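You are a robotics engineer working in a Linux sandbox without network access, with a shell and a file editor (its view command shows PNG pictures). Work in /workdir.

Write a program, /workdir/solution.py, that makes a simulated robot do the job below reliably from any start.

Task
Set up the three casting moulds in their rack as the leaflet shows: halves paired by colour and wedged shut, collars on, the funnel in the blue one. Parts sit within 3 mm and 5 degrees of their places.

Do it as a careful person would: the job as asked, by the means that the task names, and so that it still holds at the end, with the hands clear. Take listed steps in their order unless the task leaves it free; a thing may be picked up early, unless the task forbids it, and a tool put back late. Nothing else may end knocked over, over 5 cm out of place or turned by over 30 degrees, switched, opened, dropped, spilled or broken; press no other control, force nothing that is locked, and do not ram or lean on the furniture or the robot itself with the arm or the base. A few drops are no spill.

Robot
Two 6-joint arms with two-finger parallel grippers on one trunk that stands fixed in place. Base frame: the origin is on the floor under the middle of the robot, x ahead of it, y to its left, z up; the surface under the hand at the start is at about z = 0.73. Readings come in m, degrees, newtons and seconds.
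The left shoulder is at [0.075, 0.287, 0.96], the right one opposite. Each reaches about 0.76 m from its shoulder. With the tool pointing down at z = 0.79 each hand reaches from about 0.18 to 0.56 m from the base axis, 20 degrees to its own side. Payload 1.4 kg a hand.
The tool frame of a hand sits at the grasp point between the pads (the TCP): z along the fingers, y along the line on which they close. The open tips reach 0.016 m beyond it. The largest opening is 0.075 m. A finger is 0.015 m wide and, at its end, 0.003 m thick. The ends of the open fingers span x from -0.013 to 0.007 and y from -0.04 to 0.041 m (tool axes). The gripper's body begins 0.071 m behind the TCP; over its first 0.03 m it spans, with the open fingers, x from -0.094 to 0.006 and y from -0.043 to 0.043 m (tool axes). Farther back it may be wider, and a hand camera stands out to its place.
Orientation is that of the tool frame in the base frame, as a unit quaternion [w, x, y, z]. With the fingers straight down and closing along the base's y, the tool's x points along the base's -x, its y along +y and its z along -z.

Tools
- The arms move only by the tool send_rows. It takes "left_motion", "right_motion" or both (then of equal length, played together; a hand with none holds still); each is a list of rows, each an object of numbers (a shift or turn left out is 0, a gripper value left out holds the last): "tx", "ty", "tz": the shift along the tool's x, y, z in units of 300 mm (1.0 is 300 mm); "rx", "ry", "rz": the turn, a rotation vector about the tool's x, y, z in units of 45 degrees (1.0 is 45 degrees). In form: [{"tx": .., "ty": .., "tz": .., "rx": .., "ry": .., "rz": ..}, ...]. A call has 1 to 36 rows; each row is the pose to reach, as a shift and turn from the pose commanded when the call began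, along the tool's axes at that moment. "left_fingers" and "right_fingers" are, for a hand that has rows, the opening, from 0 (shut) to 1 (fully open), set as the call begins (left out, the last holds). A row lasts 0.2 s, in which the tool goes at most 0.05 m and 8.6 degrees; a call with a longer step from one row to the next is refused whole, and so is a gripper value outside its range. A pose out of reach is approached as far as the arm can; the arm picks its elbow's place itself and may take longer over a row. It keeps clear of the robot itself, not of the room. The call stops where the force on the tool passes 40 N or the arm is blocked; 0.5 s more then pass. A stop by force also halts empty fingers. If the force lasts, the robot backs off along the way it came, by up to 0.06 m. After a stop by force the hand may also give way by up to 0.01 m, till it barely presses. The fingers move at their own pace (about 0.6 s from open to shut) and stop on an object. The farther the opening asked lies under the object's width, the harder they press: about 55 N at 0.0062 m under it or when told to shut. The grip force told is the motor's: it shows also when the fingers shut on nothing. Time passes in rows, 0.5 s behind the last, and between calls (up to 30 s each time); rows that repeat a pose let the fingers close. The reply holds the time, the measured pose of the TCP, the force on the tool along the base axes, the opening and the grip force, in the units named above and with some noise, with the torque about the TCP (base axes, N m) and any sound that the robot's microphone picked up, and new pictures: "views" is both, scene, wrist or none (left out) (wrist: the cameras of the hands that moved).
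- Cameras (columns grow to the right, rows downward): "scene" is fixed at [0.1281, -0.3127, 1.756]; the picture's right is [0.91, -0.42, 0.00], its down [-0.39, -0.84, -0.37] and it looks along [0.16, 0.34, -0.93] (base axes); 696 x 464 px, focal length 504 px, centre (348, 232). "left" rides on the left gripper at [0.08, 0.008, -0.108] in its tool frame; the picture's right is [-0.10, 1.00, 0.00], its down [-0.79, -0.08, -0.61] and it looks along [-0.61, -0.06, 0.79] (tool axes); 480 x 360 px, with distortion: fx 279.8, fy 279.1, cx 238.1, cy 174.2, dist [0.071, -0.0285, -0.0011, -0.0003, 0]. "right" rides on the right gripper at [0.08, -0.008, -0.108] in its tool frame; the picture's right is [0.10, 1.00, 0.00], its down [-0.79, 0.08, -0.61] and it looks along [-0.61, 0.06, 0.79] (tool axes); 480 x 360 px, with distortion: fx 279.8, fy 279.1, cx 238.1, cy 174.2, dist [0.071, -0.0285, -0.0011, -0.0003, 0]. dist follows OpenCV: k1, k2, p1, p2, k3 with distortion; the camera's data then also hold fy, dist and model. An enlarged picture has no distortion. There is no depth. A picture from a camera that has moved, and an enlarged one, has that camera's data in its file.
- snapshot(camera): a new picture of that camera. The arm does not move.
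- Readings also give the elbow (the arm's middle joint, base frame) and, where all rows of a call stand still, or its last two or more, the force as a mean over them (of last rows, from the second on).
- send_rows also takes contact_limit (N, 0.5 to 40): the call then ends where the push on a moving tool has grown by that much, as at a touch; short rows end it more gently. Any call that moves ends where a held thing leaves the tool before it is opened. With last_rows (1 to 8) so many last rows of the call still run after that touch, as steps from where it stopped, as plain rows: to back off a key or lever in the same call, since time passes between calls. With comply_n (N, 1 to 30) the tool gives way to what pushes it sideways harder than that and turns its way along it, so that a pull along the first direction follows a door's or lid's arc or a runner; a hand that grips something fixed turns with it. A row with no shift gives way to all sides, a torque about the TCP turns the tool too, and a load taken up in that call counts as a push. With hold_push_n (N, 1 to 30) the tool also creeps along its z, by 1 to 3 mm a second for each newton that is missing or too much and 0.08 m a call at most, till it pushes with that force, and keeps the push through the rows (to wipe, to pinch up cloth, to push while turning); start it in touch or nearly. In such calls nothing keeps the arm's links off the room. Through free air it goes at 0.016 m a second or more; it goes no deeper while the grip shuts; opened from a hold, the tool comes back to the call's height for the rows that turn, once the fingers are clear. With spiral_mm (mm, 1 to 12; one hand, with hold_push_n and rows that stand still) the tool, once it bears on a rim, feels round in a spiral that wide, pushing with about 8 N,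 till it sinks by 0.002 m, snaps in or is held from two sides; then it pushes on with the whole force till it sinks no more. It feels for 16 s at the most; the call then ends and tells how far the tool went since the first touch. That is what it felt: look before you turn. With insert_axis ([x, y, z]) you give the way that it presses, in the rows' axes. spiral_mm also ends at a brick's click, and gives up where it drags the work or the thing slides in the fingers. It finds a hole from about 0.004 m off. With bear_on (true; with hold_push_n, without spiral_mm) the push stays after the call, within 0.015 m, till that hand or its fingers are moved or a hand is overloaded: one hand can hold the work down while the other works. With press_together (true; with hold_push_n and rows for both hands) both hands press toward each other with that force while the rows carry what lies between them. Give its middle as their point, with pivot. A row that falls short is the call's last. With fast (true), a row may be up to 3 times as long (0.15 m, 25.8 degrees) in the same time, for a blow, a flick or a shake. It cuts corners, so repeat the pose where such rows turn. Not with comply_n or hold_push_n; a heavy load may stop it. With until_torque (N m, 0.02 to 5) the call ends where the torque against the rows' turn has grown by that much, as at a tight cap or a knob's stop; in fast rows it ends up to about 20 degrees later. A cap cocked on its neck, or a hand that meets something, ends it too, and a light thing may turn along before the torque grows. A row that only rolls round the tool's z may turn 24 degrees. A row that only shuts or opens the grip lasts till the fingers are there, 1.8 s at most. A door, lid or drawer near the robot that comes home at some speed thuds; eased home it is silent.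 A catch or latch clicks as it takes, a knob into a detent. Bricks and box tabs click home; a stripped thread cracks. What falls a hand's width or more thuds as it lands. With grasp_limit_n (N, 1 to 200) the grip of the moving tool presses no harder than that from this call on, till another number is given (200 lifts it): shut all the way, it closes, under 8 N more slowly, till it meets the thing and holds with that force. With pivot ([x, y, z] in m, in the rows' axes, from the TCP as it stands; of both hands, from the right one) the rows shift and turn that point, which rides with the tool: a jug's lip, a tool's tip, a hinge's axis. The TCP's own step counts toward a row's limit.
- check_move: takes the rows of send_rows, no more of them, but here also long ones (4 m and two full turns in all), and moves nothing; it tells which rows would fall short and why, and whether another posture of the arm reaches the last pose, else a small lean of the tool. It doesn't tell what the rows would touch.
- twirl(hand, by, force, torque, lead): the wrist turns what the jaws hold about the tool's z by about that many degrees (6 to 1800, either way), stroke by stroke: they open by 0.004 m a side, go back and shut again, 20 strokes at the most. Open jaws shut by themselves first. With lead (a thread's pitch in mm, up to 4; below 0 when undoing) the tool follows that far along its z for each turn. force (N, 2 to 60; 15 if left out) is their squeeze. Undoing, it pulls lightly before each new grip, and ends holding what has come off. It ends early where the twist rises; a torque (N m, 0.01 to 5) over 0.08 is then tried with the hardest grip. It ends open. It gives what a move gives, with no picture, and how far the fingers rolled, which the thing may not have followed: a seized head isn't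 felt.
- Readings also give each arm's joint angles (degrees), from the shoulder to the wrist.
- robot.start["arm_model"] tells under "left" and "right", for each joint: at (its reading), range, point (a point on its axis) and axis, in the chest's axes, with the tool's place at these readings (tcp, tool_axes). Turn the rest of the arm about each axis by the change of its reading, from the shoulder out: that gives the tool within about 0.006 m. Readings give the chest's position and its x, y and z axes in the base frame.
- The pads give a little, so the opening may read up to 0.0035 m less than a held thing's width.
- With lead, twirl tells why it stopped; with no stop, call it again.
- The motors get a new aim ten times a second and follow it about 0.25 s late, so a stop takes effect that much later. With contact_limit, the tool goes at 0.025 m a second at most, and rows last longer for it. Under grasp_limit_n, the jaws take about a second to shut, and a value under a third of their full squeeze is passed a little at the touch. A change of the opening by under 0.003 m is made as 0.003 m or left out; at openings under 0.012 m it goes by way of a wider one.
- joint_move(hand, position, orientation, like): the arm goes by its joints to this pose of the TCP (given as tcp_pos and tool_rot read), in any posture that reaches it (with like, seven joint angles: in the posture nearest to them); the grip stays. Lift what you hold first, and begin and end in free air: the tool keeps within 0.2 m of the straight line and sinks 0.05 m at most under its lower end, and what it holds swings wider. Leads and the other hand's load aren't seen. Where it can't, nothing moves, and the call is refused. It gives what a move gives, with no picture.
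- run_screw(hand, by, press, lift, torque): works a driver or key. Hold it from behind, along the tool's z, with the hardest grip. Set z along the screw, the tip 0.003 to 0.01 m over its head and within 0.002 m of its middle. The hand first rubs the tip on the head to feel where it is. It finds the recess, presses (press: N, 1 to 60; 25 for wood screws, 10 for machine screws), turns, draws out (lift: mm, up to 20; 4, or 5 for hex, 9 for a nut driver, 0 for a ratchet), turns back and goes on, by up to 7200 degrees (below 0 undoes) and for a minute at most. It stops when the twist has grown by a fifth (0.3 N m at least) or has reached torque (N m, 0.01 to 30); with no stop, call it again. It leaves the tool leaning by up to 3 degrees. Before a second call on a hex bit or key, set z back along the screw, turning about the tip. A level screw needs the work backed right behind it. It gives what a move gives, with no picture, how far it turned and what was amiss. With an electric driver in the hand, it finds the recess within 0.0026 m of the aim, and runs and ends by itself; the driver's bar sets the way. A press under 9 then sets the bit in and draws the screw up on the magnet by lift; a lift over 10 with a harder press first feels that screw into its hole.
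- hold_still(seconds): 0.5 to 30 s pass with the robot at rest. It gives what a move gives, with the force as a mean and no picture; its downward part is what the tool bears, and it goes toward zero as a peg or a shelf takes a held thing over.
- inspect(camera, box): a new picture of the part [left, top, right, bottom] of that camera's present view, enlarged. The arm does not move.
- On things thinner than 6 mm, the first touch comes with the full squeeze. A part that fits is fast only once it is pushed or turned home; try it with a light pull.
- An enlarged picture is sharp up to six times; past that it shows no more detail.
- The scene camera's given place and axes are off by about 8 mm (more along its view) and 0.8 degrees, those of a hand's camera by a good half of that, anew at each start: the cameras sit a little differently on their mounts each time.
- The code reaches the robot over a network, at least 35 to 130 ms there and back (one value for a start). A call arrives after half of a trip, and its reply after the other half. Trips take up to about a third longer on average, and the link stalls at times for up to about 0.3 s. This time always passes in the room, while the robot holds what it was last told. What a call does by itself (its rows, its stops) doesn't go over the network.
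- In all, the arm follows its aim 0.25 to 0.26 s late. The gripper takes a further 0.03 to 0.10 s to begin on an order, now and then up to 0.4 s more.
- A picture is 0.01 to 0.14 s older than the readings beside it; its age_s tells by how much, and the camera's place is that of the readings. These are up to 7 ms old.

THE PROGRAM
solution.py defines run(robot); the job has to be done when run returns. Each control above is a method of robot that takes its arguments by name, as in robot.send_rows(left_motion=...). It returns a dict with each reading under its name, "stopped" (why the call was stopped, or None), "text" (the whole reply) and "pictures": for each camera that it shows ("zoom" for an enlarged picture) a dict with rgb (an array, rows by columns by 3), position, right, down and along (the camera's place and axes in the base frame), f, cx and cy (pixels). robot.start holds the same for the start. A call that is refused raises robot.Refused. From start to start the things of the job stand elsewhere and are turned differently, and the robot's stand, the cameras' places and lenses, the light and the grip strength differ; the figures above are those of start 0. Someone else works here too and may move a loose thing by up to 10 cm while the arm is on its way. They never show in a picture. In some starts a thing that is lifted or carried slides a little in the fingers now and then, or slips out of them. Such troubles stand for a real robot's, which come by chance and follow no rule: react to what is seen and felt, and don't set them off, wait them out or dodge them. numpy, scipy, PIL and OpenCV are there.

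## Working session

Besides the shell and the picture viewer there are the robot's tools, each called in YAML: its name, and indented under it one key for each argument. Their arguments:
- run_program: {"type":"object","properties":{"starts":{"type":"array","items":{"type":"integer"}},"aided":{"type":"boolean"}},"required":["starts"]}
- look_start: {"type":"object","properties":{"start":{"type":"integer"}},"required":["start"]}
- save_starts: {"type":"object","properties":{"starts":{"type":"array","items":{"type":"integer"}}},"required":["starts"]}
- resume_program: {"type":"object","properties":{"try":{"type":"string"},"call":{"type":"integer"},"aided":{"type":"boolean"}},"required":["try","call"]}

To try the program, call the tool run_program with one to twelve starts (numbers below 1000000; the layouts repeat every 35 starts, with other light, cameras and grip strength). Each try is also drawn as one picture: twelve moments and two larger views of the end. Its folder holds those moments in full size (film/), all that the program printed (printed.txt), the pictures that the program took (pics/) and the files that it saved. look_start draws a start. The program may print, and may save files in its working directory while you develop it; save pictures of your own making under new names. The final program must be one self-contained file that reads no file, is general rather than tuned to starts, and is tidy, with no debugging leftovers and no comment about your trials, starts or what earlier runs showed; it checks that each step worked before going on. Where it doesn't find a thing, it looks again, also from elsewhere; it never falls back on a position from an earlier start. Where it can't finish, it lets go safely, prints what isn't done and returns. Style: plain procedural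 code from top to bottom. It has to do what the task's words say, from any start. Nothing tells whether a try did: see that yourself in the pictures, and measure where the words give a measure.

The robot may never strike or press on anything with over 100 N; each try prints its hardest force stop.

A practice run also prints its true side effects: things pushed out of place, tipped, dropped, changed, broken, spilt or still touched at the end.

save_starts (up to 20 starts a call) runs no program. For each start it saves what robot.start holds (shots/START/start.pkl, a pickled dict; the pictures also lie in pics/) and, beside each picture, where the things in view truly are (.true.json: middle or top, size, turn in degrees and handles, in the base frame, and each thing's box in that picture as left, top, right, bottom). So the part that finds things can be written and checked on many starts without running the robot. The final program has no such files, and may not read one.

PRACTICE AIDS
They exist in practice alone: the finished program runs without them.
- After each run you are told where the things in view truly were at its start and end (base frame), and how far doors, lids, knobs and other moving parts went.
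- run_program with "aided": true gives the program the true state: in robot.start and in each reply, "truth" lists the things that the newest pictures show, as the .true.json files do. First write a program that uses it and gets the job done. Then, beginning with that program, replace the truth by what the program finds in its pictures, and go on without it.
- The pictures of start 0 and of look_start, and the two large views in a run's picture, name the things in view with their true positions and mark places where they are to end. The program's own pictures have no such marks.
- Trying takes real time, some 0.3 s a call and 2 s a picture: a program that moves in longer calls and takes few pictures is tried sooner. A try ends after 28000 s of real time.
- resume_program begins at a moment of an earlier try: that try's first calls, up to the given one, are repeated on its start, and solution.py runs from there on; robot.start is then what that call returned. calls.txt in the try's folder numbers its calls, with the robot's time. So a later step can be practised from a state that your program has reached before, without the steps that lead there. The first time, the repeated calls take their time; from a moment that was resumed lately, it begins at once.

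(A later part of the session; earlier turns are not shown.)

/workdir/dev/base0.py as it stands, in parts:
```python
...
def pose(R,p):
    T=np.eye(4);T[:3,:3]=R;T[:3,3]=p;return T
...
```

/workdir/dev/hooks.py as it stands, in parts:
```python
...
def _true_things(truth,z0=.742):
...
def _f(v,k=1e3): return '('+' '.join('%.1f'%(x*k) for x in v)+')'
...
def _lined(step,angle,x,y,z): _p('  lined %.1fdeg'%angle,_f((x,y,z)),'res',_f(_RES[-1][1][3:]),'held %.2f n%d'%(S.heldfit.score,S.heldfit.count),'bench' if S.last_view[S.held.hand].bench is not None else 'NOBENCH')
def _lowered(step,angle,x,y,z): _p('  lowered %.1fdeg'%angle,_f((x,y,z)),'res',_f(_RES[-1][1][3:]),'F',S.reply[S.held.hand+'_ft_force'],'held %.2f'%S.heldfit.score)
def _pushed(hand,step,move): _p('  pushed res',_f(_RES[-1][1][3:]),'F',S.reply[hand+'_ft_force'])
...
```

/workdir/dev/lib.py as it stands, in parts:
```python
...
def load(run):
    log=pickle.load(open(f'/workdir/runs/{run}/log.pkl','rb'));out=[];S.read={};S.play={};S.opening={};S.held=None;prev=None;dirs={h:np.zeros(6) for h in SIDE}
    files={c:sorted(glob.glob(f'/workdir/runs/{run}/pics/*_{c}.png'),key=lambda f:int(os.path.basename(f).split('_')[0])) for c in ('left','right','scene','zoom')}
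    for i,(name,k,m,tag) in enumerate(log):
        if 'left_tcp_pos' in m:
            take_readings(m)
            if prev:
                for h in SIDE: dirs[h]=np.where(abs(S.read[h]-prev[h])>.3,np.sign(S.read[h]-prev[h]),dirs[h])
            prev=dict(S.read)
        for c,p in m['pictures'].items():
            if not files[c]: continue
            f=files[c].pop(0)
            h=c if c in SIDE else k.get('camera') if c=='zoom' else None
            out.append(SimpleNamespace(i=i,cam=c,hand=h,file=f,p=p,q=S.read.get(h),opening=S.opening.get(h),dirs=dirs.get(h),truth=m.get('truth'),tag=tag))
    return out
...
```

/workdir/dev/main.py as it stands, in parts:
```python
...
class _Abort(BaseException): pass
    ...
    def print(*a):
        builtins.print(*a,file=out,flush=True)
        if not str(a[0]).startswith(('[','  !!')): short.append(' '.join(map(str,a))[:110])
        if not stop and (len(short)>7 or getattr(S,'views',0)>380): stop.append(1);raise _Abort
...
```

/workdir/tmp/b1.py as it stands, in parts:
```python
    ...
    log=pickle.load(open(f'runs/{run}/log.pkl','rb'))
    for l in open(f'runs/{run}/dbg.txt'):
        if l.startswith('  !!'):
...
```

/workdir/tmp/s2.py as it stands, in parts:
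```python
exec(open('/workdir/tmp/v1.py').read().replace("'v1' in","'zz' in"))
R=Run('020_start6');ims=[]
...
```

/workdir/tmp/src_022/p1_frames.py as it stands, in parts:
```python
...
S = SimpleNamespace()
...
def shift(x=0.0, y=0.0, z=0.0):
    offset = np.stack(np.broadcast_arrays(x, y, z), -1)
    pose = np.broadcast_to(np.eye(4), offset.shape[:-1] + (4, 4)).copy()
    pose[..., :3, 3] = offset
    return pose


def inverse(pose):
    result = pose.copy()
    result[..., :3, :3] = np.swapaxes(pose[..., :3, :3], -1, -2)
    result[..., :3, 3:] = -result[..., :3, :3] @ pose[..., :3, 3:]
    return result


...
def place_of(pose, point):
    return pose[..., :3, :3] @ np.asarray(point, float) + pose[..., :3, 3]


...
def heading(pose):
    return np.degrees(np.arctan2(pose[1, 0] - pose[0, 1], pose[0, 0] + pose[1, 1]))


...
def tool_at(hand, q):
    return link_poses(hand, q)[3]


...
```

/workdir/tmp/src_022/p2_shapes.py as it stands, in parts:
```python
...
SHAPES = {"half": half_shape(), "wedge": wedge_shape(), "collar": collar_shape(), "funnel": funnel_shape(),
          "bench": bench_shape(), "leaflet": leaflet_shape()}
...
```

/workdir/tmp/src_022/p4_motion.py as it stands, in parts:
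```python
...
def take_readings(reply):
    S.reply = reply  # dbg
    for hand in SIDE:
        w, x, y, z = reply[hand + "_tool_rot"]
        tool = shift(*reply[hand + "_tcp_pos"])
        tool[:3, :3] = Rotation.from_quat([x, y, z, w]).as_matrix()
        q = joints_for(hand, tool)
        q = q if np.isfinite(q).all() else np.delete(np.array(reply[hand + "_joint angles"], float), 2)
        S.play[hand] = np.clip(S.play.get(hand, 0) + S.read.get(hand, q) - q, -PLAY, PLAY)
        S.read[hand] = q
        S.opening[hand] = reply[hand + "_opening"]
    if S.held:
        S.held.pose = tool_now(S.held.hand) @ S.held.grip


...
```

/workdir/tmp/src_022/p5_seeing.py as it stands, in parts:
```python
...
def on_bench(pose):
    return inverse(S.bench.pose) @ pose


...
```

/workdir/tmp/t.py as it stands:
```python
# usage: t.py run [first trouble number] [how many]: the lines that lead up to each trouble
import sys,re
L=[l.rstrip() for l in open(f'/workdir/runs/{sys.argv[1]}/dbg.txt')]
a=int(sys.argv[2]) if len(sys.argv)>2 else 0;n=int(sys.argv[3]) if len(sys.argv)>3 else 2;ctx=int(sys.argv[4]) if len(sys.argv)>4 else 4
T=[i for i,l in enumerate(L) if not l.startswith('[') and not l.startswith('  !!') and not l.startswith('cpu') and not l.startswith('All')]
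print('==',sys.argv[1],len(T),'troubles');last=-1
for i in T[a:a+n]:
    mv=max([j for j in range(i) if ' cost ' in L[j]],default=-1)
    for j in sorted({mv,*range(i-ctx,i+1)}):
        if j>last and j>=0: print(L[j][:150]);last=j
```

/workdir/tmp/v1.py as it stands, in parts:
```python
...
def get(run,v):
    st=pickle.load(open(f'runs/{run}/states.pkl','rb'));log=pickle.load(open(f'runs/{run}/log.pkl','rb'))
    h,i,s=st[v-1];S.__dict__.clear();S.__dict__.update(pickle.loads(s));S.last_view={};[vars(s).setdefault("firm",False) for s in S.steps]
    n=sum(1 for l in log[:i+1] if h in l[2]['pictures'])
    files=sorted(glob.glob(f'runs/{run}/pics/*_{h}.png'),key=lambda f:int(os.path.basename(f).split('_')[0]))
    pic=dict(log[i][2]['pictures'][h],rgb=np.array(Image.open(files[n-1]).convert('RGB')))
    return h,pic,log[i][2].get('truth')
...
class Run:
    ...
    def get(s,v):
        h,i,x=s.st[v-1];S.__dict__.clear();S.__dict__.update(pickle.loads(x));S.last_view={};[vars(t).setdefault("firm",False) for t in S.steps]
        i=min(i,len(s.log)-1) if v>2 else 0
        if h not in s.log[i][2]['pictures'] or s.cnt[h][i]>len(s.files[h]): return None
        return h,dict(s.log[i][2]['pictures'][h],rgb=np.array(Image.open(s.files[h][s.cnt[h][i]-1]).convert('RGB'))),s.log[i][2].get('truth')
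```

```bash
cd /workdir; cp -r src tmp/src_022; sed -n '/wedge green.*cost/,$p' runs/022_start17/dbg.txt | grep -v 'lined\|pressed\|grip\|lowered' | cut -c1-140 | head -60; python tmp/t.py 022_start25 0 4 4; python tmp/t.py 022_start28 0 2 4;  python tmp/t.py 022_start26 0 3 3
```

```text
[297 v100] wedge green left VIA (-155.5 -75.0 0.0) cost 7.9 from (-154.3 75.3 1.0) w40 tilt 18>18
[299 v101]   pick 0.035 seen 0.90 (-0.6 -0.1 0.3) 0.1deg gap 9.0
[301 v102]   pick 0.0 seen 0.80 (0.5 -0.5 0.1) 0.5deg gap 8.7
[325 v109] wedge green left final cost 2.0 from (-155.8 -74.8 0.3) w40 tilt 0>0
[327 v110]   pick 0.035 seen 0.58 (1.2 -1.6 0.3) 0.6deg gap 11.8
[329 v111]   pick 0.0 UNSEEN (0.5 -0.5 0.2) 0.2deg gap 10.9
[348 v116]   CHECK wedge g (0.0 0.0 5.0) (0.0 0.0 -0.0) e0.13 u1.36 UNSEEN m1 TRUE (-0.5 0.0 1.0) 1
[350 v117]   CHECK wedge g (-0.4 -0.0 3.3) (-0.1 -0.1 -0.1) e0.08 u0.90 s0.64 n48 TRUE (-0.5 0.0 1.0) 1
[364 v119]   CHECK wedge g (-0.3 -1.4 -0.8) (-0.7 0.2 -0.2) e0.51 u0.89 s0.67 n84 TRUE (-0.5 0.0 -2.0) 0
[366 v120]   CHECK wedge g (-0.3 -1.3 -1.3) (-0.8 0.1 -0.3) e0.47 u0.61 s0.82 n48 TRUE (-0.5 0.0 -2.0) 0
[366 v120] wedge DRAG cost  left (0.0 0.0 0.0) (0.0 100.0 0.0)
[388 v127] wedge DRAG cost  left (0.0 0.0 0.0) (0.0 100.0 0.0)
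[408 v133] wedge DRAG cost  left (0.0 0.0 0.0) (0.0 120.0 0.0)
[428 v139] wedge DRAG cost  left (0.0 0.0 0.0) (0.0 100.0 0.0)
[452 v147] wedge DRAG cost  left (10.0 30.0 0.0) (0.0 100.0 0.0)
[481 v157] wedge yellow left VIA (62.5 400.3 0.0) cost 2.1 from (-128.2 105.6 0.0) w40 tilt 5>30
[484 v158] wedge DRAG cost  left (0.0 0.0 0.0) (0.0 100.0 0.0)
[506 v165] wedge DRAG cost  left (0.0 0.0 0.0) (0.0 100.0 0.0)
[528 v172] wedge DRAG cost  left (10.0 30.0 0.0) (0.0 80.0 0.0)
[545 v176] wedge DRAG cost  left (20.0 40.0 0.0) (0.0 80.0 0.0)
[568 v183] wedge DRAG cost  left (0.0 0.0 0.0) (0.0 80.0 0.0)
[588 v189] wedge DRAG cost  left (0.0 0.0 0.0) (0.0 100.0 0.0)
[608 v195] wedge DRAG cost  left (0.0 0.0 0.0) (0.0 80.0 0.0)
[630 v202] collar blue left final cost 1.1 from (-93.5 252.2 0.5) w39 tilt 6>6
[632 v203]   pick 0.035 seen 0.72 (-0.3 -0.4 1.2) 0.1deg gap 15.2
[634 v204]   pick 0.0 seen 0.69 (0.4 0.8 1.4) 0.1deg gap 15.5
[652 v209]   CHECK collar b (-0.2 0.6 -0.2) (-0.1 -0.3 0.0) e0.21 u0.71 s0.77 n66 TRUE (-0.5 1.0 -0.0) 0
[652 v209] collar green left final cost 1.1 from (-28.7 -199.8 0.8) w39 tilt 6>6
[654 v210]   pick 0.035 seen 0.76 (1.1 0.3 1.6) 0.0deg gap 15.9
[656 v211]   pick 0.0 seen 0.74 (0.8 -0.7 2.3) 0.2deg gap 16.7
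[676 v217]   CHECK collar g (-0.1 -0.2 0.1) (0.0 -0.1 0.0) e0.08 u0.70 s0.87 n66 TRUE (0.5 0.0 -0.0) 0
[676 v217] funnel blue left final cost 0.5 from (-80.2 -391.6 1.5) w56 tilt 30>30
[678 v218]   pick 0.035 seen 0.68 (1.6 1.2 2.0) 0.5deg gap 18.0
[680 v219]   pick 0.0 seen 0.68 (1.2 2.0 2.3) 0.6deg gap 17.8
[701 v225]   CHECK funnel b (0.5 1.2 0.5) (0.1 0.4 0.0) e0.48 u0.68 s0.66 n129 TRUE (1.5 2.0 -0.0) 0
[701 v225]   CHECK back half y (0.3 0.6 1.0) (-0.5 -0.3 -0.7) e0.25 u0.83 s0.78 n85 TRUE (0.0 1.0 -0.5) 0
[703 v226]   CHECK back half y (-0.7 0.9 1.0) (-0.2 -0.5 -0.8) e0.29 u0.59 s0.55 n87 TRUE (0.0 1.0 -0.5) 0
[703 v226]   CHECK front half y (-0.5 -0.6 1.6) (-1.1 -1.0 0.7) e0.40 u0.52 s0.70 n94 TRUE (-1.0 0.0 -0.5) 0
[703 v226]   CHECK collar b (0.1 0.8 0.5) (0.2 0.0 0.0) e0.26 u0.83 UNSEEN m0 TRUE (0.5 -100.0 -0.0) 0
[705 v227]   CHECK collar b (0.5 0.8 0.7) (0.0 0.1 -0.0) e0.27 u0.67 s0.55 n41 TRUE (0.5 1.0 -0.0) 0
[705 v227]   CHECK collar g (0.1 -0.2 0.6) (0.1 0.1 0.0) e0.20 u0.31 s0.76 n81 TRUE (0.5 0.0 -0.0) 0
[705 v227]   CHECK funnel b (1.1 1.2 0.1) (0.2 0.5 -0.0) e0.50 u0.78 s0.55 n151 TRUE (1.5 2.0 -0.0) 0
[707 v228]   CHECK funnel b (1.4 1.8 0.3) (0.2 0.4 0.0) e0.71 u0.66 s0.62 n147 TRUE (1.5 2.0 -0.0) 0
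[709 v229]   CHECK funnel b (1.5 2.0 0.1) (0.2 0.3 -0.0) e0.79 u0.44 s0.69 n111 TRUE (1.5 2.0 -0.0) 0
[711 v230]   CHECK funnel b (1.5 2.0 0.1) (0.1 0.3 -0.0) e0.80 u0.32 s0.74 n92 TRUE (1.5 2.0 -0.0) 0
Not done: wedge of the yellow mould, collar of the yellow mould
cpu 374 views 230 troubles 0
== 022_start25 4 troubles
[117 v41] front half blue left final cost 1.7 from (65.3 324.5 -0.5) w58 tilt 30>30
[120 v42]   pick 0.035 seen 0.76 (-3.7 0.1 -1.8) 0.4deg gap 30.0
[122 v43]   pick 0.0 seen 0.78 (-3.2 -0.3 -1.1) 0.3deg gap 30.0
[125 v43]   grip 58.0 of 58.0, 34N res (-0.2 0.0 -1.5)
front half of the blue mould: the left hand met something on its way
  !! 136 stopped in row 11 (left hand): the held thing left the tool; the commanded pose is now the measured one ['stopped in row 11 (left hand): the 
the left arm stopped short (stopped in row 11 (left hand): the held thing left the tool; the commanded pose is now the measured one)
[296 v100]   pressed 20 res (-2.7 2.4 -0.1) F [-0.4, -0.8, 15.3]
[300 v101]   CHECK wedge b (-0.7 0.5 0.6) (0.8 0.0 0.1) e0.19 u0.82 s0.82 n48 TRUE (-0.5 1.0 0.0) 0
[300 v101] wedge DRAG cost  left (30.0 -30.0 0.0) (0.0 -100.0 0.0)
  !! 308 None ["left hand out of reach, approached as far as the arm can: row 16 (row 16: the arm would meet the robot's body; short by 0.004 m and 0.
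wedge of the green mould: the left arm stopped short (out of reach)
[312 v102] wedge DRAG cost  left (30.0 -30.0 0.0) (0.0 -100.0 0.0)
wedge of the green mould: the wedge is not where it was
== 022_start28 2 troubles
[139 v48] front half blue left final cost 1.3 from (-40.0 291.4 1.1) w58 tilt 30>30
[142 v49]   pick 0.035 seen 0.90 (0.6 0.1 0.5) 0.5deg gap 21.7
[144 v50]   pick 0.0 seen 0.88 (1.5 -0.8 0.5) 0.4deg gap 22.5
[147 v50]   grip 57.8 of 58.0, 35N res (-1.1 -0.6 -1.4)
  !! 148 stopped in row 7 (left hand): the held thing left the tool; the commanded pose is now the measured one ['stopped in row 7 (left hand): the he
front half of the blue mould: the left arm stopped short (stopped in row 7 (left hand): the held thing left the tool; the commanded pose is now the me
[330 v105] wedge green left final cost 2.2 from (-154.1 -0.6 0.8) w40 tilt 0>0
[332 v106]   pick 0.035 seen 0.73 (-0.1 0.0 0.8) 0.3deg gap 18.7
[334 v107]   pick 0.0 seen 0.92 (0.4 -0.4 0.9) 0.3deg gap 18.4
[337 v107]   grip 39.6 of 40.0, 28N res (-0.1 1.3 -1.1)
  !! 338 stopped in row 5 (left hand): the held thing left the tool; the commanded pose is now the measured one ['stopped in row 5 (left hand): the he
wedge of the green mould: the left arm stopped short (stopped in row 5 (left hand): the held thing left the tool; the commanded pose is now the measur
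== 022_start26 8 troubles
[270 v94] front half green left VIA (-160.0 240.0 0.0) cost 16.1 from (87.3 309.7 -1.3) w28~ tilt 72>72
[272 v95]   pick 0.035 seen 0.68 (1.7 -0.6 -2.6) 0.1deg gap 4.9
[274 v96]   pick 0.0 seen 0.73 (1.5 -0.4 -2.4) 0.4deg gap 4.9
[277 v96]   grip 0.0 of 28.0, 0N res (-2.5 -0.6 -11.7)
front half of the green mould: the fingers did not close on the half as planned
front half of the green mould: no way to take a half
[291 v101] front half green left VIA (-160.0 240.0 0.0) cost 15.9 from (85.7 310.9 -0.5) w28~ tilt 72>72
[293 v102]   pick 0.035 seen 0.60 (1.1 -2.2 -2.8) 0.3deg gap 5.3
[295 v103]   pick 0.0 seen 0.81 (2.4 -2.8 -3.4) 0.6deg gap 4.8
[298 v103]   grip 0.0 of 28.0, 45N res (-2.1 1.6 -8.9)
front half of the green mould: the fingers did not close on the half as planned
```

```bash
cd /workdir && python tmp/v1.py 022_start26 95 96 97 102 103 104 && python - <<'E'
exec(open('/workdir/tmp/v1.py').read().replace("'v1' in","'zz' in"))
R=Run('022_start26');R.get(96);print(S.offset)
for i in range(270,282):
    n,k,m,aim=R.log[i];h='left'
    if 'left_tcp_pos' in m: print(i,n,k,np.array(m[h+'_tcp_pos']),_f(tool_at(h,aim[h])[:3,3]) ,m[h+'_ft_force'],m[h+'_joint angles'],m['left_opening'])
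E
```

```text
{'left': array([ 0.2193, -0.3381,  0.1308, -2.0587,  1.791 ,  1.3218]), 'right': array([ 0.9061, -0.258 ,  0.6238, -3.5117,  1.3207, -1.3586])}
271 send_rows {'left_fingers': np.float64(0.5866666666666667)} [0.6993 0.2197 0.8453] (543.5 139.9 908.3) [-1.2, -0.2, 1.7] [2.4, 54.4, 0.0, 84.5, -28.2, 69.0, -8.6] 0.0437
273 send_rows {} [0.7602 0.1951 0.8262] (699.9 220.7 837.0) [-11.1, 0.4, 3.0] [4.6, 71.2, 0.0, 55.4, -16.5, 71.0, -7.7] 0.0437
275 send_rows {} [0.7881 0.1818 0.8026] (759.8 192.6 817.9) [2.9, 0.6, -0.1] [5.7, 89.4, 0.0, 22.3, -0.5, 72.2, -6.9] 0.0437
276 send_rows {'left_fingers': 0.0, 'grasp_limit_n': 35} [0.797  0.1807 0.8275] (789.6 180.0 807.8) [-4.2, 0.9, 1.5] [5.7, 88.1, 0.0, 22.7, -3.8, 72.4, -6.4] 0.0
277 send_rows {} [0.797  0.1807 0.8275] (789.6 180.0 807.8) [-2.2, 1.7, 2.0] [5.7, 88.1, 0.0, 22.7, -3.8, 72.4, -6.4] 0.0
278 hold_still {'seconds': 1.0} [0.7969 0.1806 0.8275] (789.6 180.0 807.8) [-2.5, 1.4, 2.0] [5.7, 88.1, 0.0, 22.7, -3.8, 72.4, -6.4] 0.0
279 send_rows {'left_fingers': 0.18666666666666668, 'grasp_limit_n': 200} [0.7975 0.1805 0.8274] (789.6 180.0 807.8) [-4.7, 0.4, 1.6] [5.7, 88.1, 0.0, 23.1, -4.6, 72.4, -6.3] 0.0141
280 send_rows {} [0.7534 0.1987 0.8165] (789.6 180.0 807.8) [-0.5, -1.0, -1.3] [4.3, 70.3, 0.0, 60.7, -22.2, 71.3, -6.4] 0.0141
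281 send_rows {} [0.7085 0.2211 0.8455] (763.3 199.9 842.1) [7.3, -0.2, -0.5] [2.2, 56.5, 0.0, 83.7, -33.0, 69.0, -7.3] 0.0141
```

View /workdir/tmp/a.png

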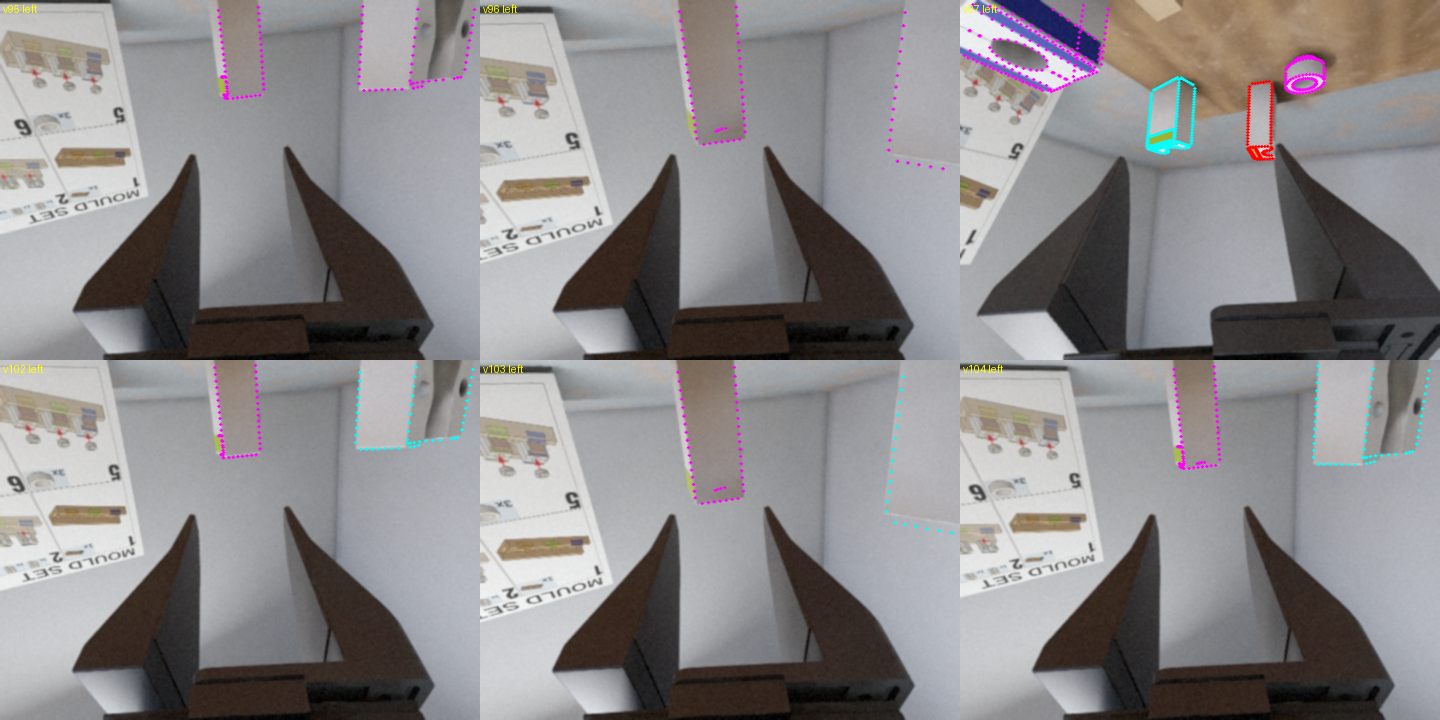

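```bash
cd /workdir && grep -n "w58~\|w28~" runs/022_start18/dbg.txt; cat > tmp/j1.py <<'E'
exec(open('/workdir/tmp/v1.py').read().replace("'v1' in","'zz' in"))
log=pickle.load(open(f'runs/{sys.argv[1]}/log.pkl','rb'));h=sys.argv[2]
np.set_printoptions(precision=1,suppress=True)
for i in range(int(sys.argv[3]),int(sys.argv[4])):
    n,k,m,_=log[i];aim=log[i+1][3]
    if 'left_tcp_pos' in m:
        q=np.delete(m[h+'_joint angles'],2)
        print(i,'t%.1f'%m['time_s'],'aim',aim[h],'read-aim',q-aim[h],_f(np.array(m[h+'_tcp_pos'])-tool_at(h,aim[h])[:3,3]),'F',m[h+'_ft_force'],'T',m[h+'_torque'],'o%.0f'%(1e3*m[h+'_opening']))
E
python tmp/j1.py 022_start26 left 270 282;python tmp/j1.py 022_start26 left 291 300
```

```text
70:[318 v117] front half green left VIA (40.0 -320.0 0.0) cost 14.8 from (21.6 359.5 -0.3) w58~ tilt 72>72
271 t518.6 aim [  2.3  55.7  84.  -28.5  68.9  -8.1] read-aim [ 0.1 -1.3  0.5  0.3  0.1 -0.5] (-0.6 -1.0 8.3) F [-1.2, -0.2, 1.7] T [0.01, 0.06, -0.01] o44
273 t521.0 aim [  4.8  72.3  54.6 -16.3  71.4  -7. ] read-aim [-0.2 -1.1  0.8 -0.2 -0.4 -0.7] (0.4 2.5 8.3) F [-11.1, 0.4, 3.0] T [0.01, 0.0, -0.04] o44
275 t522.8 aim [ 5.8 88.8 23.  -1.5 72.6 -6.3] read-aim [-0.1  0.6 -0.7  1.  -0.4 -0.6] (-1.5 1.8 -5.2) F [2.9, 0.6, -0.1] T [-0.01, 0.04, -0.05] o44
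276 t525.5 aim [ 5.8 88.8 23.  -1.5 72.6 -6.3] read-aim [-0.1 -0.7 -0.3 -2.3 -0.2 -0.1] (7.4 0.7 19.7) F [-4.2, 0.9, 1.5] T [-0.04, -0.1, -0.03] o0
277 t526.7 aim [ 5.8 88.8 23.  -1.5 72.6 -6.3] read-aim [-0.1 -0.7 -0.3 -2.3 -0.2 -0.1] (7.4 0.7 19.7) F [-2.2, 1.7, 2.0] T [-0.03, -0.11, -0.03] o0
278 t528.3 aim [ 5.8 88.8 23.  -1.5 72.6 -6.3] read-aim [-0.1 -0.7 -0.3 -2.3 -0.2 -0.1] (7.3 0.6 19.7) F [-2.5, 1.4, 2.0] T [-0.03, -0.12, -0.01] o0
279 t529.8 aim [ 5.8 88.8 23.  -1.5 72.6 -6.3] read-aim [-0.1 -0.7  0.1 -3.1 -0.2 -0. ] (7.9 0.5 19.6) F [-4.7, 0.4, 1.6] T [0.0, -0.13, 0.0] o14
280 t532.1 aim [  4.1  69.5  58.8 -22.3  70.9  -6.9] read-aim [0.2 0.8 1.9 0.1 0.4 0.5] (-9.9 -1.2 -25.6) F [-0.5, -1.0, -1.3] T [0.0, 0.09, 0.06] o14
281 t533.7 aim [  2.2  55.4  84.3 -33.4  69.   -7.5] read-aim [ 0.   1.1 -0.6  0.4  0.   0.2] (-0.5 -0.2 -10.2) F [7.3, -0.2, -0.5] T [-0.02, 0.14, 0.08] o14
292 t560.5 aim [  2.1  55.3  84.1 -27.9  68.9  -8.3] read-aim [ 0.1 -0.5 -0.6  0.3  0.   0.2] (3.0 -1.5 8.9) F [0.4, -0.8, 2.2] T [-0.01, 0.1, 0.06] o44
294 t562.8 aim [  4.7  71.9  55.2 -16.3  71.2  -7.4] read-aim [-0.3 -0.8  0.4 -0.2 -0.5 -0.4] (1.2 2.7 7.3) F [-10.6, 0.0, 1.9] T [0.02, -0.07, -0.02] o44
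296 t564.8 aim [ 5.9 89.6 21.1 -0.1 72.7 -6.2] read-aim [-0.3  0.7 -1.4  1.5 -0.2 -0.8] (-0.9 2.7 -2.6) F [-4.9, 0.5, 2.4] T [0.03, 0.02, -0.04] o44
297 t567.4 aim [ 5.9 89.6 21.1 -0.1 72.7 -6.2] read-aim [-0.2 -0.9  0.4 -3.  -0.  -0.2] (7.9 1.9 19.4) F [-0.4, -0.4, 0.9] T [-0.02, -0.1, 0.01] o0
298 t568.5 aim [ 5.9 89.6 21.1 -0.1 72.7 -6.2] read-aim [-0.2 -0.9  0.3 -3.  -0.  -0.2] (7.9 1.8 19.4) F [-0.4, 0.9, 1.4] T [0.0, -0.09, 0.0] o0
299 t570.1 aim [ 5.9 89.6 21.1 -0.1 72.7 -6.2] read-aim [-0.2 -0.9  0.3 -3.  -0.  -0.2] (7.9 1.7 19.4) F [-1.1, 1.2, 1.6] T [0.01, -0.12, -0.01] o0
```

```bash
cd /workdir && sed -n 70,80p runs/022_start18/dbg.txt | cut -c1-120; python tmp/j1.py 022_start18 left 318 330; sed -n 272,280p runs/022_start26/calls.txt | cut -c1-150; cat tmp/r.py
cat > solution.py <<'E'
import numpy as np
def show(r):
    print(r['time_s'],r['left_tcp_pos'],r['left_joint angles'],r['left_ft_force'],r['left_torque'],r['left_opening'])
def run(robot):
    show(robot.start)
    show(robot.hold_still(seconds=1.0));robot.snapshot(camera='left')
    robot.inspect(camera='scene',box=[380,0,640,170])
    for o in (0.5,0.42,0.36,0.3,0.15):
        show(robot.send_rows(left_motion=[{}]*3,left_fingers=o,grasp_limit_n=35));robot.snapshot(camera='left')
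E
```

```text
[318 v117] front half green left VIA (40.0 -320.0 0.0) cost 14.8 from (21.6 359.5 -0.3) w58~ tilt 72>72
[320 v118]   pick 0.035 seen 0.81 (-1.4 -1.8 -1.2) 0.2deg gap 3.5
[322 v119]   pick 0.0 seen 0.72 (-2.1 -1.0 -2.0) 0.4deg gap 2.8
[325 v119]   grip 57.7 of 58.0, 35N res (1.4 -0.2 2.2)
[333 v122]   lined 1.8deg (4.2 -2.8 3.3) res (-0.3 2.6 -3.0) held 0.76 n50 NOBENCH
[335 v123]   lined 1.0deg (1.9 -1.9 2.1) res (0.2 1.3 -1.9) held 0.72 n51 NOBENCH
[337 v124]   lowered 0.5deg (0.2 -0.8 -2.6) res (0.4 -1.5 5.5) F [0.7, 0.4, 0.2] held 0.67
[342 v125] front half green right final cost 2.4 from (39.8 -319.8 2.0) w58 tilt 30>30
[348 v127] front half green right final cost 2.3 from (36.2 -323.2 1.7) w58 tilt 30>30
[350 v128]   pick 0.035 seen 0.61 (-0.2 0.2 0.7) 0.3deg gap 30.0
[352 v129]   pick 0.0 seen 0.75 (1.1 0.3 0.1) 0.4deg gap 30.0
319 t625.5 aim [ 21.1  57.2  78.5 -25.  124.5  10.8] read-aim [ 0.  -1.1  0.4  0.8 -0.2  0.1] (-1.4 -0.6 5.4) F [-5.2, 1.7, 2.2] T [0.0, 0.09, 0.0] o74
321 t628.1 aim [ 17.2  72.   53.3 -15.2 120.7   8.7] read-aim [ 0.3 -0.9  0.7 -0.5  0.5  0.5] (0.1 -2.2 7.4) F [-7.3, 2.0, 1.7] T [-0.07, -0.05, 0.03] o74
323 t629.7 aim [ 15.5  86.8  25.5  -2.4 119.4   8.2] read-aim [ 0.1 -0.6 -0.2 -0.2 -0.   0.2] (1.9 -2.2 8.7) F [-0.9, 0.3, -0.1] T [-0.01, 0.01, 0.04] o74
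324 t631.7 aim [ 15.5  86.8  25.5  -2.4 119.4   8.2] read-aim [ 0.1 -0.1 -1.4  0.9 -0.2  0.1] (2.0 -3.2 8.3) F [-2.2, 0.2, -0.4] T [0.06, 0.04, -0.01] o58
325 t632.9 aim [ 15.5  86.8  25.5  -2.4 119.4   8.2] read-aim [ 0.1 -0.1 -1.4  0.9 -0.2  0.1] (2.0 -3.2 8.3) F [-2.3, -0.6, 1.2] T [0.06, 0.0, -0.01] o58
326 t634.5 aim [ 15.8  80.4  21.2   5.6 119.1   8.4] read-aim [ 0.   2.9 -2.2  2.7 -0.  -0.1] (-4.9 0.5 -28.1) F [-3.6, 1.0, -0.9] T [-0.02, -0.05, -0.02] o58
328 t641.4 aim [ 64.2  46.   82.4 -23.1  78.3  -6.5] read-aim [-0.1  0.8  0.1  1.7  0.3  0.4] (-0.5 4.3 -15.2) F [0.8, -0.6, -0.8] T [0.06, 0.0, 0.01] o58
272 518.7 s snapshot
273 521.0 s send_rows
274 521.0 s snapshot
275 522.8 s send_rows
276 525.5 s send_rows
277 526.7 s send_rows
278 528.3 s hold_still
279 529.8 s send_rows
280 532.1 s send_rows
import pickle,sys
st=pickle.load(open(f'runs/{sys.argv[1]}/states.pkl','rb'))
for v in sys.argv[2:]: print('view',v,st[int(v)-1][0],'resume at call',st[int(v)-1][1]-1)
```

resume_program:
  try: "022_start26"
  call: 275

```text
start 26: the program ran to its end; ended at 531 s after 13 calls; force stops 0; side effects: sm green back is still touched; picture: runs/023_start26/film.png
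truly, at the start (base frame, m): blue-striped mould half middle [0.678, 0.034, 0.784], turned -132.0 degrees; blue-striped mould half middle [0.319, -0.292, 0.784], turned -36.0 degrees; wooden wedge middle [0.467, 0.176, 0.777], turned -135.0 degrees; pouring collar middle [0.709, 0.302, 0.755], turned 95.0 degrees; green-striped mould half middle [0.81, 0.167, 0.784], turned 145.0 degrees; green-striped mould half middle [0.365, -0.139, 0.784], turned 45.0 degrees; wooden wedge middle [0.438, 0.097, 0.761], turned -135.0 degrees; pouring collar middle [0.571, 0.196, 0.755], turned -106.0 degrees; yellow-striped mould half middle [0.784, 0.289, 0.784], turned -149.0 degrees; yellow-striped mould half middle [0.387, -0.208, 0.784], turned -99.0 degrees; wooden wedge middle [0.361, 0.07, 0.777], turned -135.0 degrees; pouring collar middle [0.23, -0.144, 0.755], turned -80.0 degrees; slip funnel middle [0.229, -0.245, 0.772], turned 131.0 degrees; casting rack middle [0.53, 0.008, 0.777], turned -135.0 degrees; casting mould board middle [0.499, 0.039, 0.748], turned -135.0 degrees
truly, at the end (base frame, m): blue-striped mould half middle [0.613, 0.065, 0.804], turned -135.0 degrees; blue-striped mould half middle [0.595, 0.083, 0.804], turned 45.0 degrees; wooden wedge middle [0.467, 0.176, 0.777], turned -135.0 degrees; green-striped mould half middle [0.81, 0.164, 0.785], turned 143.0 degrees; green-striped mould half middle [0.542, -0.005, 0.804], turned -135.0 degrees; wooden wedge middle [0.438, 0.097, 0.761], turned -135.0 degrees; pouring collar middle [0.571, 0.196, 0.755], turned -106.0 degrees; yellow-striped mould half middle [0.784, 0.289, 0.784], turned -149.0 degrees; yellow-striped mould half middle [0.471, -0.076, 0.804], turned -135.0 degrees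; wooden wedge middle [0.361, 0.07, 0.777], turned -135.0 degrees; slip funnel middle [0.229, -0.245, 0.772], turned 131.0 degrees; casting rack middle [0.53, 0.008, 0.777], turned -135.0 degrees; casting mould board middle [0.499, 0.039, 0.748], turned -135.0 degrees; casting mould leaflet middle [0.723, -0.177, 0.863], turned -140.0 degrees
522.8 [0.7881, 0.182, 0.8026] [5.7, 89.4, 0.0, 22.3, -0.5, 72.2, -6.9] [1.6, 0.7, 0.2] [0.02, 0.06, -0.07] 0.0437
524.3 [0.7858, 0.1822, 0.7921] [5.7, 90.2, 0.0, 22.4, -0.7, 72.2, -6.9] [7.2, -0.2, -1.9] [0.0, 0.09, -0.07] 0.0437
525.8 [0.7857, 0.1826, 0.7928] [5.7, 89.6, 0.0, 23.7, -1.4, 72.5, -6.7] [3.8, -0.1, -1.5] [0.02, 0.03, 0.0] 0.0378
527.2 [0.7859, 0.1827, 0.7929] [5.7, 89.8, 0.0, 23.2, -1.2, 72.5, -6.7] [4.0, 0.3, -1.8] [0.09, 0.04, -0.04] 0.0317
528.7 [0.7863, 0.1826, 0.7931] [5.7, 90.2, 0.0, 22.4, -0.8, 72.5, -6.7] [3.3, -0.6, -0.1] [0.04, -0.04, -0.05] 0.0292
529.9 [0.7864, 0.1825, 0.793] [5.7, 90.4, 0.0, 22.0, -0.5, 72.5, -6.7] [2.6, 0.0, 0.8] [-0.03, -0.02, -0.03] 0.029
531.1 [0.7864, 0.1825, 0.793] [5.7, 90.4, 0.0, 22.0, -0.5, 72.5, -6.7] [2.3, 0.2, -0.2] [0.05, -0.02, -0.01] 0.029
```

```bash
cd /workdir && python tmp/v1.py 022_start17 121 122 123 128 129 134 && python tmp/j1.py 022_start17 left 367 380 | cut -c1-170; python - <<'E'
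exec(open('/workdir/tmp/v1.py').read().replace("'v1' in","'zz' in"))
R=Run('022_start17');last=None
for v in range(119,202):
    g=R.get(v)
    if not g or not g[2]: continue
    t=[(tuple(np.round(place_of(inverse(R.B),t.centre)*1e3)),t.yaw,t.tilt) for t in _true_things(g[2]) if t.kind=='wedge' and t.tilt>30]
    if t and t!=last: print(v,np.array(t[0][0]),t[0][1:],[(_f(place_of(on_bench(p.pose),SHAPES['wedge'].middle)),p.pose[:3,2].round(2)) for p in S.parts if p.kind=='wedge' and not p.step]);last=t
E
```

```text
367 t635.4 aim [  5.9 -13.9 141.8  49.3  89.1  76.1] read-aim [ 0.5  0.3 -0.3 -0.4  0.3  0.5] (2.5 -0.9 -0.4) F [2.6, -0.3, 0.2] T [0.0, -0.01, 0.03] o74
369 t638.7 aim [  5.9 -13.9 141.8  49.3  89.1  76.1] read-aim [ 0.2 -0.1  0.1 -0.4  0.1  0.3] (0.9 -0.4 -0.4) F [1.7, -0.7, -0.5] T [0.02, -0.04, 0.03] o0
370 t640.3 aim [  6.2   2.1 152.2  23.8  89.5  76.4] read-aim [ 0.2 -0.6 -0.3  0.1 -0.3  0.2] (3.3 -1.7 2.5) F [0.2, 1.5, 3.3] T [-0.01, 0.05, -0.05] o0
371 t642.1 aim [  6.2   4.2 152.9  21.   89.8  76. ] read-aim [ 0.1 -0.4 -0.6  0.4 -0.5  0.1] (3.7 -1.8 2.7) F [0.3, 0.3, 0.9] T [-0.05, 0.02, 0.03] o0
372 t643.9 aim [  6.2   9.4 154.4  14.3  89.6  76.8] read-aim [-0.2 -2.2 -1.2  3.2 -0.8 -0.7] (3.1 -1.8 9.7) F [-4.1, 3.2, 21.0] T [0.06, 0.06, -0.02] o0
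373 t649.5 aim [-23.5  10.8 149.2  18.6  89.5  46.8] read-aim [ 0.1 -0.4  0.3 -0.1 -0.1  0.3] (-0.6 -1.4 0.6) F [-0.9, -2.1, 1.0] T [-0.02, -0.02, 0.01] o0
374 t650.3 aim [-23.4  10.4 149.5  18.6  89.4  47. ] read-aim [ 0.2 -0.   0.  -0.1  0.   0.1] (0.3 -0.7 -0.0) F [-0.7, 0.4, -0.3] T [0.0, -0.03, -0.01] o0
375 t651.8 aim [-23.2   3.5 147.3  26.8  89.4  47.2] read-aim [ 0.1  0.6  0.3 -0.1 -0.1  0. ] (-2.6 -1.6 -2.5) F [0.3, 0.4, -1.8] T [0.03, 0.02, -0.01] o0
376 t652.8 aim [-23.2  -3.5 143.5  37.6  89.4  47.1] read-aim [ 0.2  0.6  0.3  0.  -0.1  0.1] (-2.8 -2.0 -2.4) F [-0.6, -0.3, -3.7] T [0.04, -0.06, 0.02] o0
377 t654.8 aim [-23.2  -3.5 143.5  37.6  89.4  47.1] read-aim [ 0.1  0.1  0.2  0.1  0.  -0.1] (-2.1 -1.1 -1.3) F [0.4, 0.7, -1.4] T [-0.01, -0.01, -0.03] o75
379 t661.5 aim [-21.2   7.2 122.7  62.4  89.4 -98.2] read-aim [ 0.5 -0.2  0.3 -0.3  0.2  0.7] (0.5 -1.3 -0.3) F [-1.6, -2.1, -0.9] T [0.06, -0.04, 0.01] o75
119 [-121.   55.    4.] (-1.0, 81) [('(-122.2 55.4 4.7)', array([-0.02, -0.99,  0.15]))]
122 [-121.   56.    4.] (-1.0, 81) [('(-122.5 156.1 4.7)', array([-0.01, -0.99,  0.15]))]
129 [-121.   61.    4.] (-1.0, 81) [('(-120.1 56.7 12.6)', array([-0.03, -0.99, -0.13]))]
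135 [-122.   67.    4.] (-1.0, 81) [('(-121.6 180.3 8.8)', array([-0.01, -1.  , -0.02]))]
141 [-122.   71.    4.] (-1.0, 81) [('(-123.2 168.0 8.7)', array([ 0., -1., -0.]))]
149 [-120.   73.    4.] (-1.0, 81) [('(-122.6 172.5 8.5)', array([-0.01, -1.  , -0.  ]))]
160 [-121.   78.    4.] (-1.0, 81) [('(-120.6 173.6 9.0)', array([ 0.01, -1.  ,  0.  ]))]
167 [-122.   82.    4.] (0.0, 81) [('(-122.5 177.2 8.5)', array([ 0.01, -1.  , -0.  ]))]
178 [-121.   82.    4.] (0.0, 81) [('(-123.1 160.8 3.9)', array([-0.  , -0.99,  0.15]))]
185 [-122.   86.    4.] (0.0, 81) [('(-122.3 163.2 3.8)', array([-0.  , -0.99,  0.15]))]
191 [-121.   92.    4.] (0.0, 81) [('(-123.3 186.8 8.4)', array([ 0., -1., -0.]))]
197 [-122.   96.    4.] (0.0, 81) [('(-123.1 172.0 3.7)', array([ 0.01, -0.99,  0.16]))]
```

View /workdir/tmp/a.png

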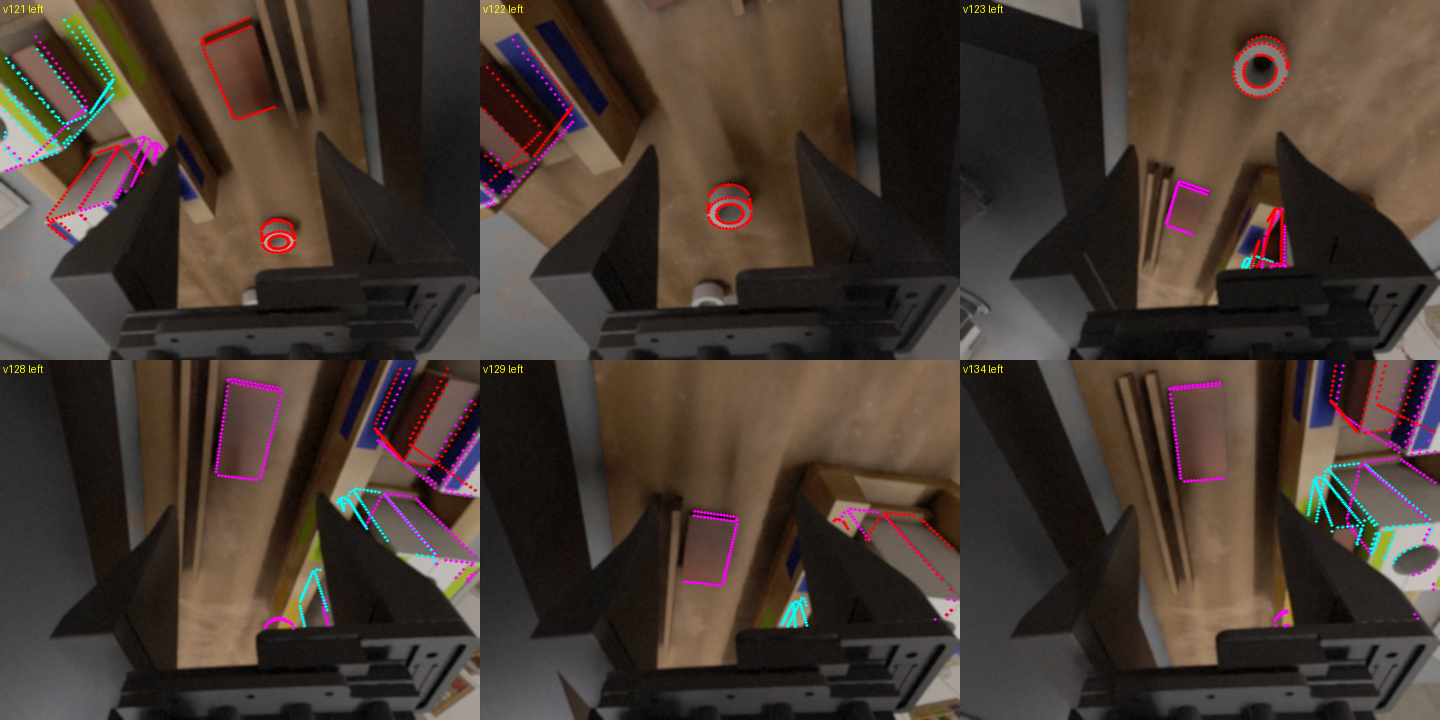

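```bash
cd /workdir && cat > tmp/d1.py <<'E'
exec(open('/workdir/tmp/v1.py').read().replace("'v1' in","'zz' in"))
import re
for run in sys.argv[1:]:
    R=Run(run);L=open(f'runs/{run}/dbg.txt').read().split('\n')
    if R.B is None: R.B=shift(.469,.28,.742)
    def lying(i0,step):
        for i in range(i0,len(R.log) if step>0 else 0,step):
            t=[(_f(place_of(inverse(R.B),t.centre)),t.yaw+90-round(heading(R.B))) for t in _true_things(R.log[i][2].get('truth') or []) if t.kind=='wedge' and t.tilt>30]
            if t: return t
    for l in L:
        if 'DRAG' in l:
            i,v=map(int,re.findall(r'\d+',l)[:2]);R.get(v+1)
            print(run,l[:90],'thick',[p.pose[:2,2].round(1) for p in S.parts if p.kind=='wedge' and not p.step and abs(p.pose[2,2])<.5],lying(i+2,-1),'->',lying(i+10,1),'Fmax',max(R.log[j][2].get('left_ft_force',[0]*3)[2] for j in range(i,i+10)))
E
python tmp/d1.py 021_start16 022_start25 022_start34 022_start18 021_start14 021_start23 021_start24 022_start6; python tmp/j1.py 022_start25 left 301 310 | cut -c1-150;python tmp/j1.py 022_start25 left 126 137 | cut -c1-150
```

```text
021_start16 [303 v99] wedge DRAG cost  left (-20.0 120.0 0.0) (-20.0 120.0 0.0) thick [array([1. , 0.1])] [('(-144.0 146.0 4.0)', 188.0)] -> [('(-145.0 169.0 4.0)', 200.0)] Fmax 12.8
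021_start16 [325 v106] wedge DRAG cost  left (10.0 90.0 0.0) (60.0 100.0 0.0) thick [array([0.9, 0.3])] [('(-145.0 169.0 4.0)', 200.0)] -> [('(-90.0 258.0 4.0)', 201.0)] Fmax 14.8
021_start16 [340 v109] wedge DRAG cost  left (20.0 20.0 0.0) (40.0 20.0 0.0) thick [array([0.9, 0.4])] [('(-90.0 258.0 4.0)', 201.0)] -> [('(-55.0 274.0 4.0)', 200.0)] Fmax 7.5
021_start16 [377 v120] wedge DRAG cost  left (-20.0 -20.0 0.0) (-20.0 -20.0 0.0) thick [array([1. , 0.1])] [('(-41.0 325.0 9.0)', 7.0)] -> [('(-45.0 320.0 9.0)', 6.0)] Fmax 5.6
021_start16 [397 v126] wedge DRAG cost  left (-20.0 -20.0 0.0) (-20.0 -20.0 0.0) thick [array([1. , 0.1])] [('(-45.0 320.0 9.0)', 6.0)] -> [('(-53.0 313.0 9.0)', 6.0)] Fmax 7.4
022_start25 [300 v101] wedge DRAG cost  left (30.0 -30.0 0.0) (0.0 -100.0 0.0) thick [array([1. , 0.2]), array([ 0.1, -1. ])] [('(-102.0 128.0 4.0)', 189.0), ('(-127.0 -64.0 4.0)', 90.0)] -> [('(-102.0 128.0 4.0)', 189.0), ('(-119.0 -135.0 4.0)', 90.0)] Fmax 8.4
022_start25 [312 v102] wedge DRAG cost  left (30.0 -30.0 0.0) (0.0 -100.0 0.0) thick [array([1. , 0.2]), array([ 0., -1.])] [('(-102.0 128.0 4.0)', 189.0), ('(-119.0 -135.0 4.0)', 90.0)] -> [('(-103.0 128.0 4.0)', 188.0), ('(-119.0 -135.0 4.0)', 90.0)] Fmax 3.6
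022_start34 [295 v96] wedge DRAG cost  left (-20.0 20.0 0.0) (-20.0 20.0 0.0) thick [array([-1. ,  0.1])] [('(-129.0 143.0 4.0)', -1.0)] -> [('(-150.0 159.0 4.0)', -1.0)] Fmax 4.9
301 t592.4 aim [ 65.8  28.6 103.8  45.2  93.  -39.5] read-aim [-0.2 -0.6  0.1  0.6  0.1 -0.3] (0.3 2.0 3.4) F [-0.2, 2.7, 1.3] T [0.06, 0.03, 0.01] o3
303 t594.8 aim [ 65.8  28.6 103.8  45.2  93.  -39.5] read-aim [-0.2 -0.6  0.1  0.5  0.1 -0.3] (0.5 1.6 3.4) F [0.3, 1.0, 0.3] T [0.01, 0.0, -0.02] o0
304 t596.0 aim [ 66.   33.8 106.4  37.9  93.  -39.2] read-aim [-0.1 -0.3 -0.6  0.5 -0.  -0.5] (2.3 -2.0 3.8) F [0.0, 0.6, 1.1] T [0.03, -0.01, -0.03] 
305 t598.0 aim [ 66.1  34.8 106.9  36.4  93.  -39.2] read-aim [-0.3 -0.8  0.1 -0.2  0.  -0.3] (3.3 -1.6 4.7) F [0.3, -0.6, 1.3] T [0.03, 0.01, -0.03] 
306 t599.8 aim [ 65.9  37.6 107.6  33.1  93.  -39.3] read-aim [ 0.  -2.3 -0.5  1.8  0.3 -0.1] (1.7 -2.6 15.8) F [-1.4, 1.1, 8.4] T [-0.09, 0.1, -0.04]
307 t602.6 aim [ 63.5  43.5  93.5  41.   93.1 -41.6] read-aim [ 0.3 -1.   0.3  1.1  0.1  0.4] (-3.4 2.8 5.6) F [-4.2, 5.8, 2.5] T [-0.04, -0.06, 0.05]
308 t606.5 aim [ 69.7  49.   81.4  48.4  93.9 -35.6] read-aim [-0.1 -0.1  0.  -0.  -0.2 -0.1] (0.0 -0.0 -0.0) F [0.6, 3.0, 2.3] T [-0.02, 0.08, -0.04]
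309 t608.1 aim [ 69.7  49.   81.4  48.4  93.9 -35.6] read-aim [-0.1 -0.1  0.  -0.  -0.2 -0.1] (0.0 -0.0 -0.0) F [-0.5, 2.7, 3.1] T [-0.06, 0.0, -0.03]
126 t231.8 aim [ -22.5   27.7   82.6   74.    64.5 -101.9] read-aim [-0.1  1.1  0.5 -0.1 -0.1 -0.1] (-2.7 -0.7 -9.5) F [0.5, 0.8, -3.0] T [0.03, -0.03
128 t236.3 aim [ 28.8  -8.9 124.4  34.9 107.   27.4] read-aim [-0.1  0.  -0.2  0.7 -0.5 -0.1] (-2.2 -0.0 -0.4) F [0.3, 0.5, 0.2] T [-0.01, 0.04, -0.03
130 t237.4 aim [ 28.   -8.1 126.2  32.5 105.8  27.7] read-aim [ 0.3 -0.   0.   0.8  0.1 -0.2] (-3.3 0.9 -1.0) F [-0.9, -0.8, 1.4] T [0.04, -0.03, -0.0
131 t239.7 aim [ 28.4  -2.2 135.9  17.  106.3  27.5] read-aim [-0.1 -0.3 -0.4  0.9 -0.1 -0.1] (-0.7 1.0 2.1) F [-0.7, -0.3, 1.7] T [0.04, 0.02, 0.04] 
132 t241.3 aim [ 27.7   0.1 136.9  13.6 105.7  26.8] read-aim [ 0.6 -1.3 -1.   1.4  1.   0.2] (2.5 -1.6 10.4) F [-3.0, -1.1, 7.3] T [0.24, 0.16, 0.07]
133 t242.9 aim [ 27.7   0.1 136.9  13.6 105.7  26.8] read-aim [ 0.5 -1.3 -1.   1.4  1.   0.2] (2.6 -1.6 10.4) F [-2.9, -0.6, 7.4] T [0.24, 0.18, 0.12]
134 t245.2 aim [ 28.4  -7.6 127.6  28.2 106.7  27.1] read-aim [-0.2  0.8  0.9  0.1  0.1 -0.2] (-4.6 3.3 -9.3) F [-0.1, 0.4, -3.2] T [-0.01, -0.09, 0.0
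136 t248.5 aim [ 12.4   2.1 107.7  60.9 121.3  71.7] read-aim [-0.1 -0.1  0.1 -0.1 -0.1 -0.1] (0.0 0.0 -0.0) F [-1.8, -0.1, -1.4] T [-0.05, 0.01, 0.01
```

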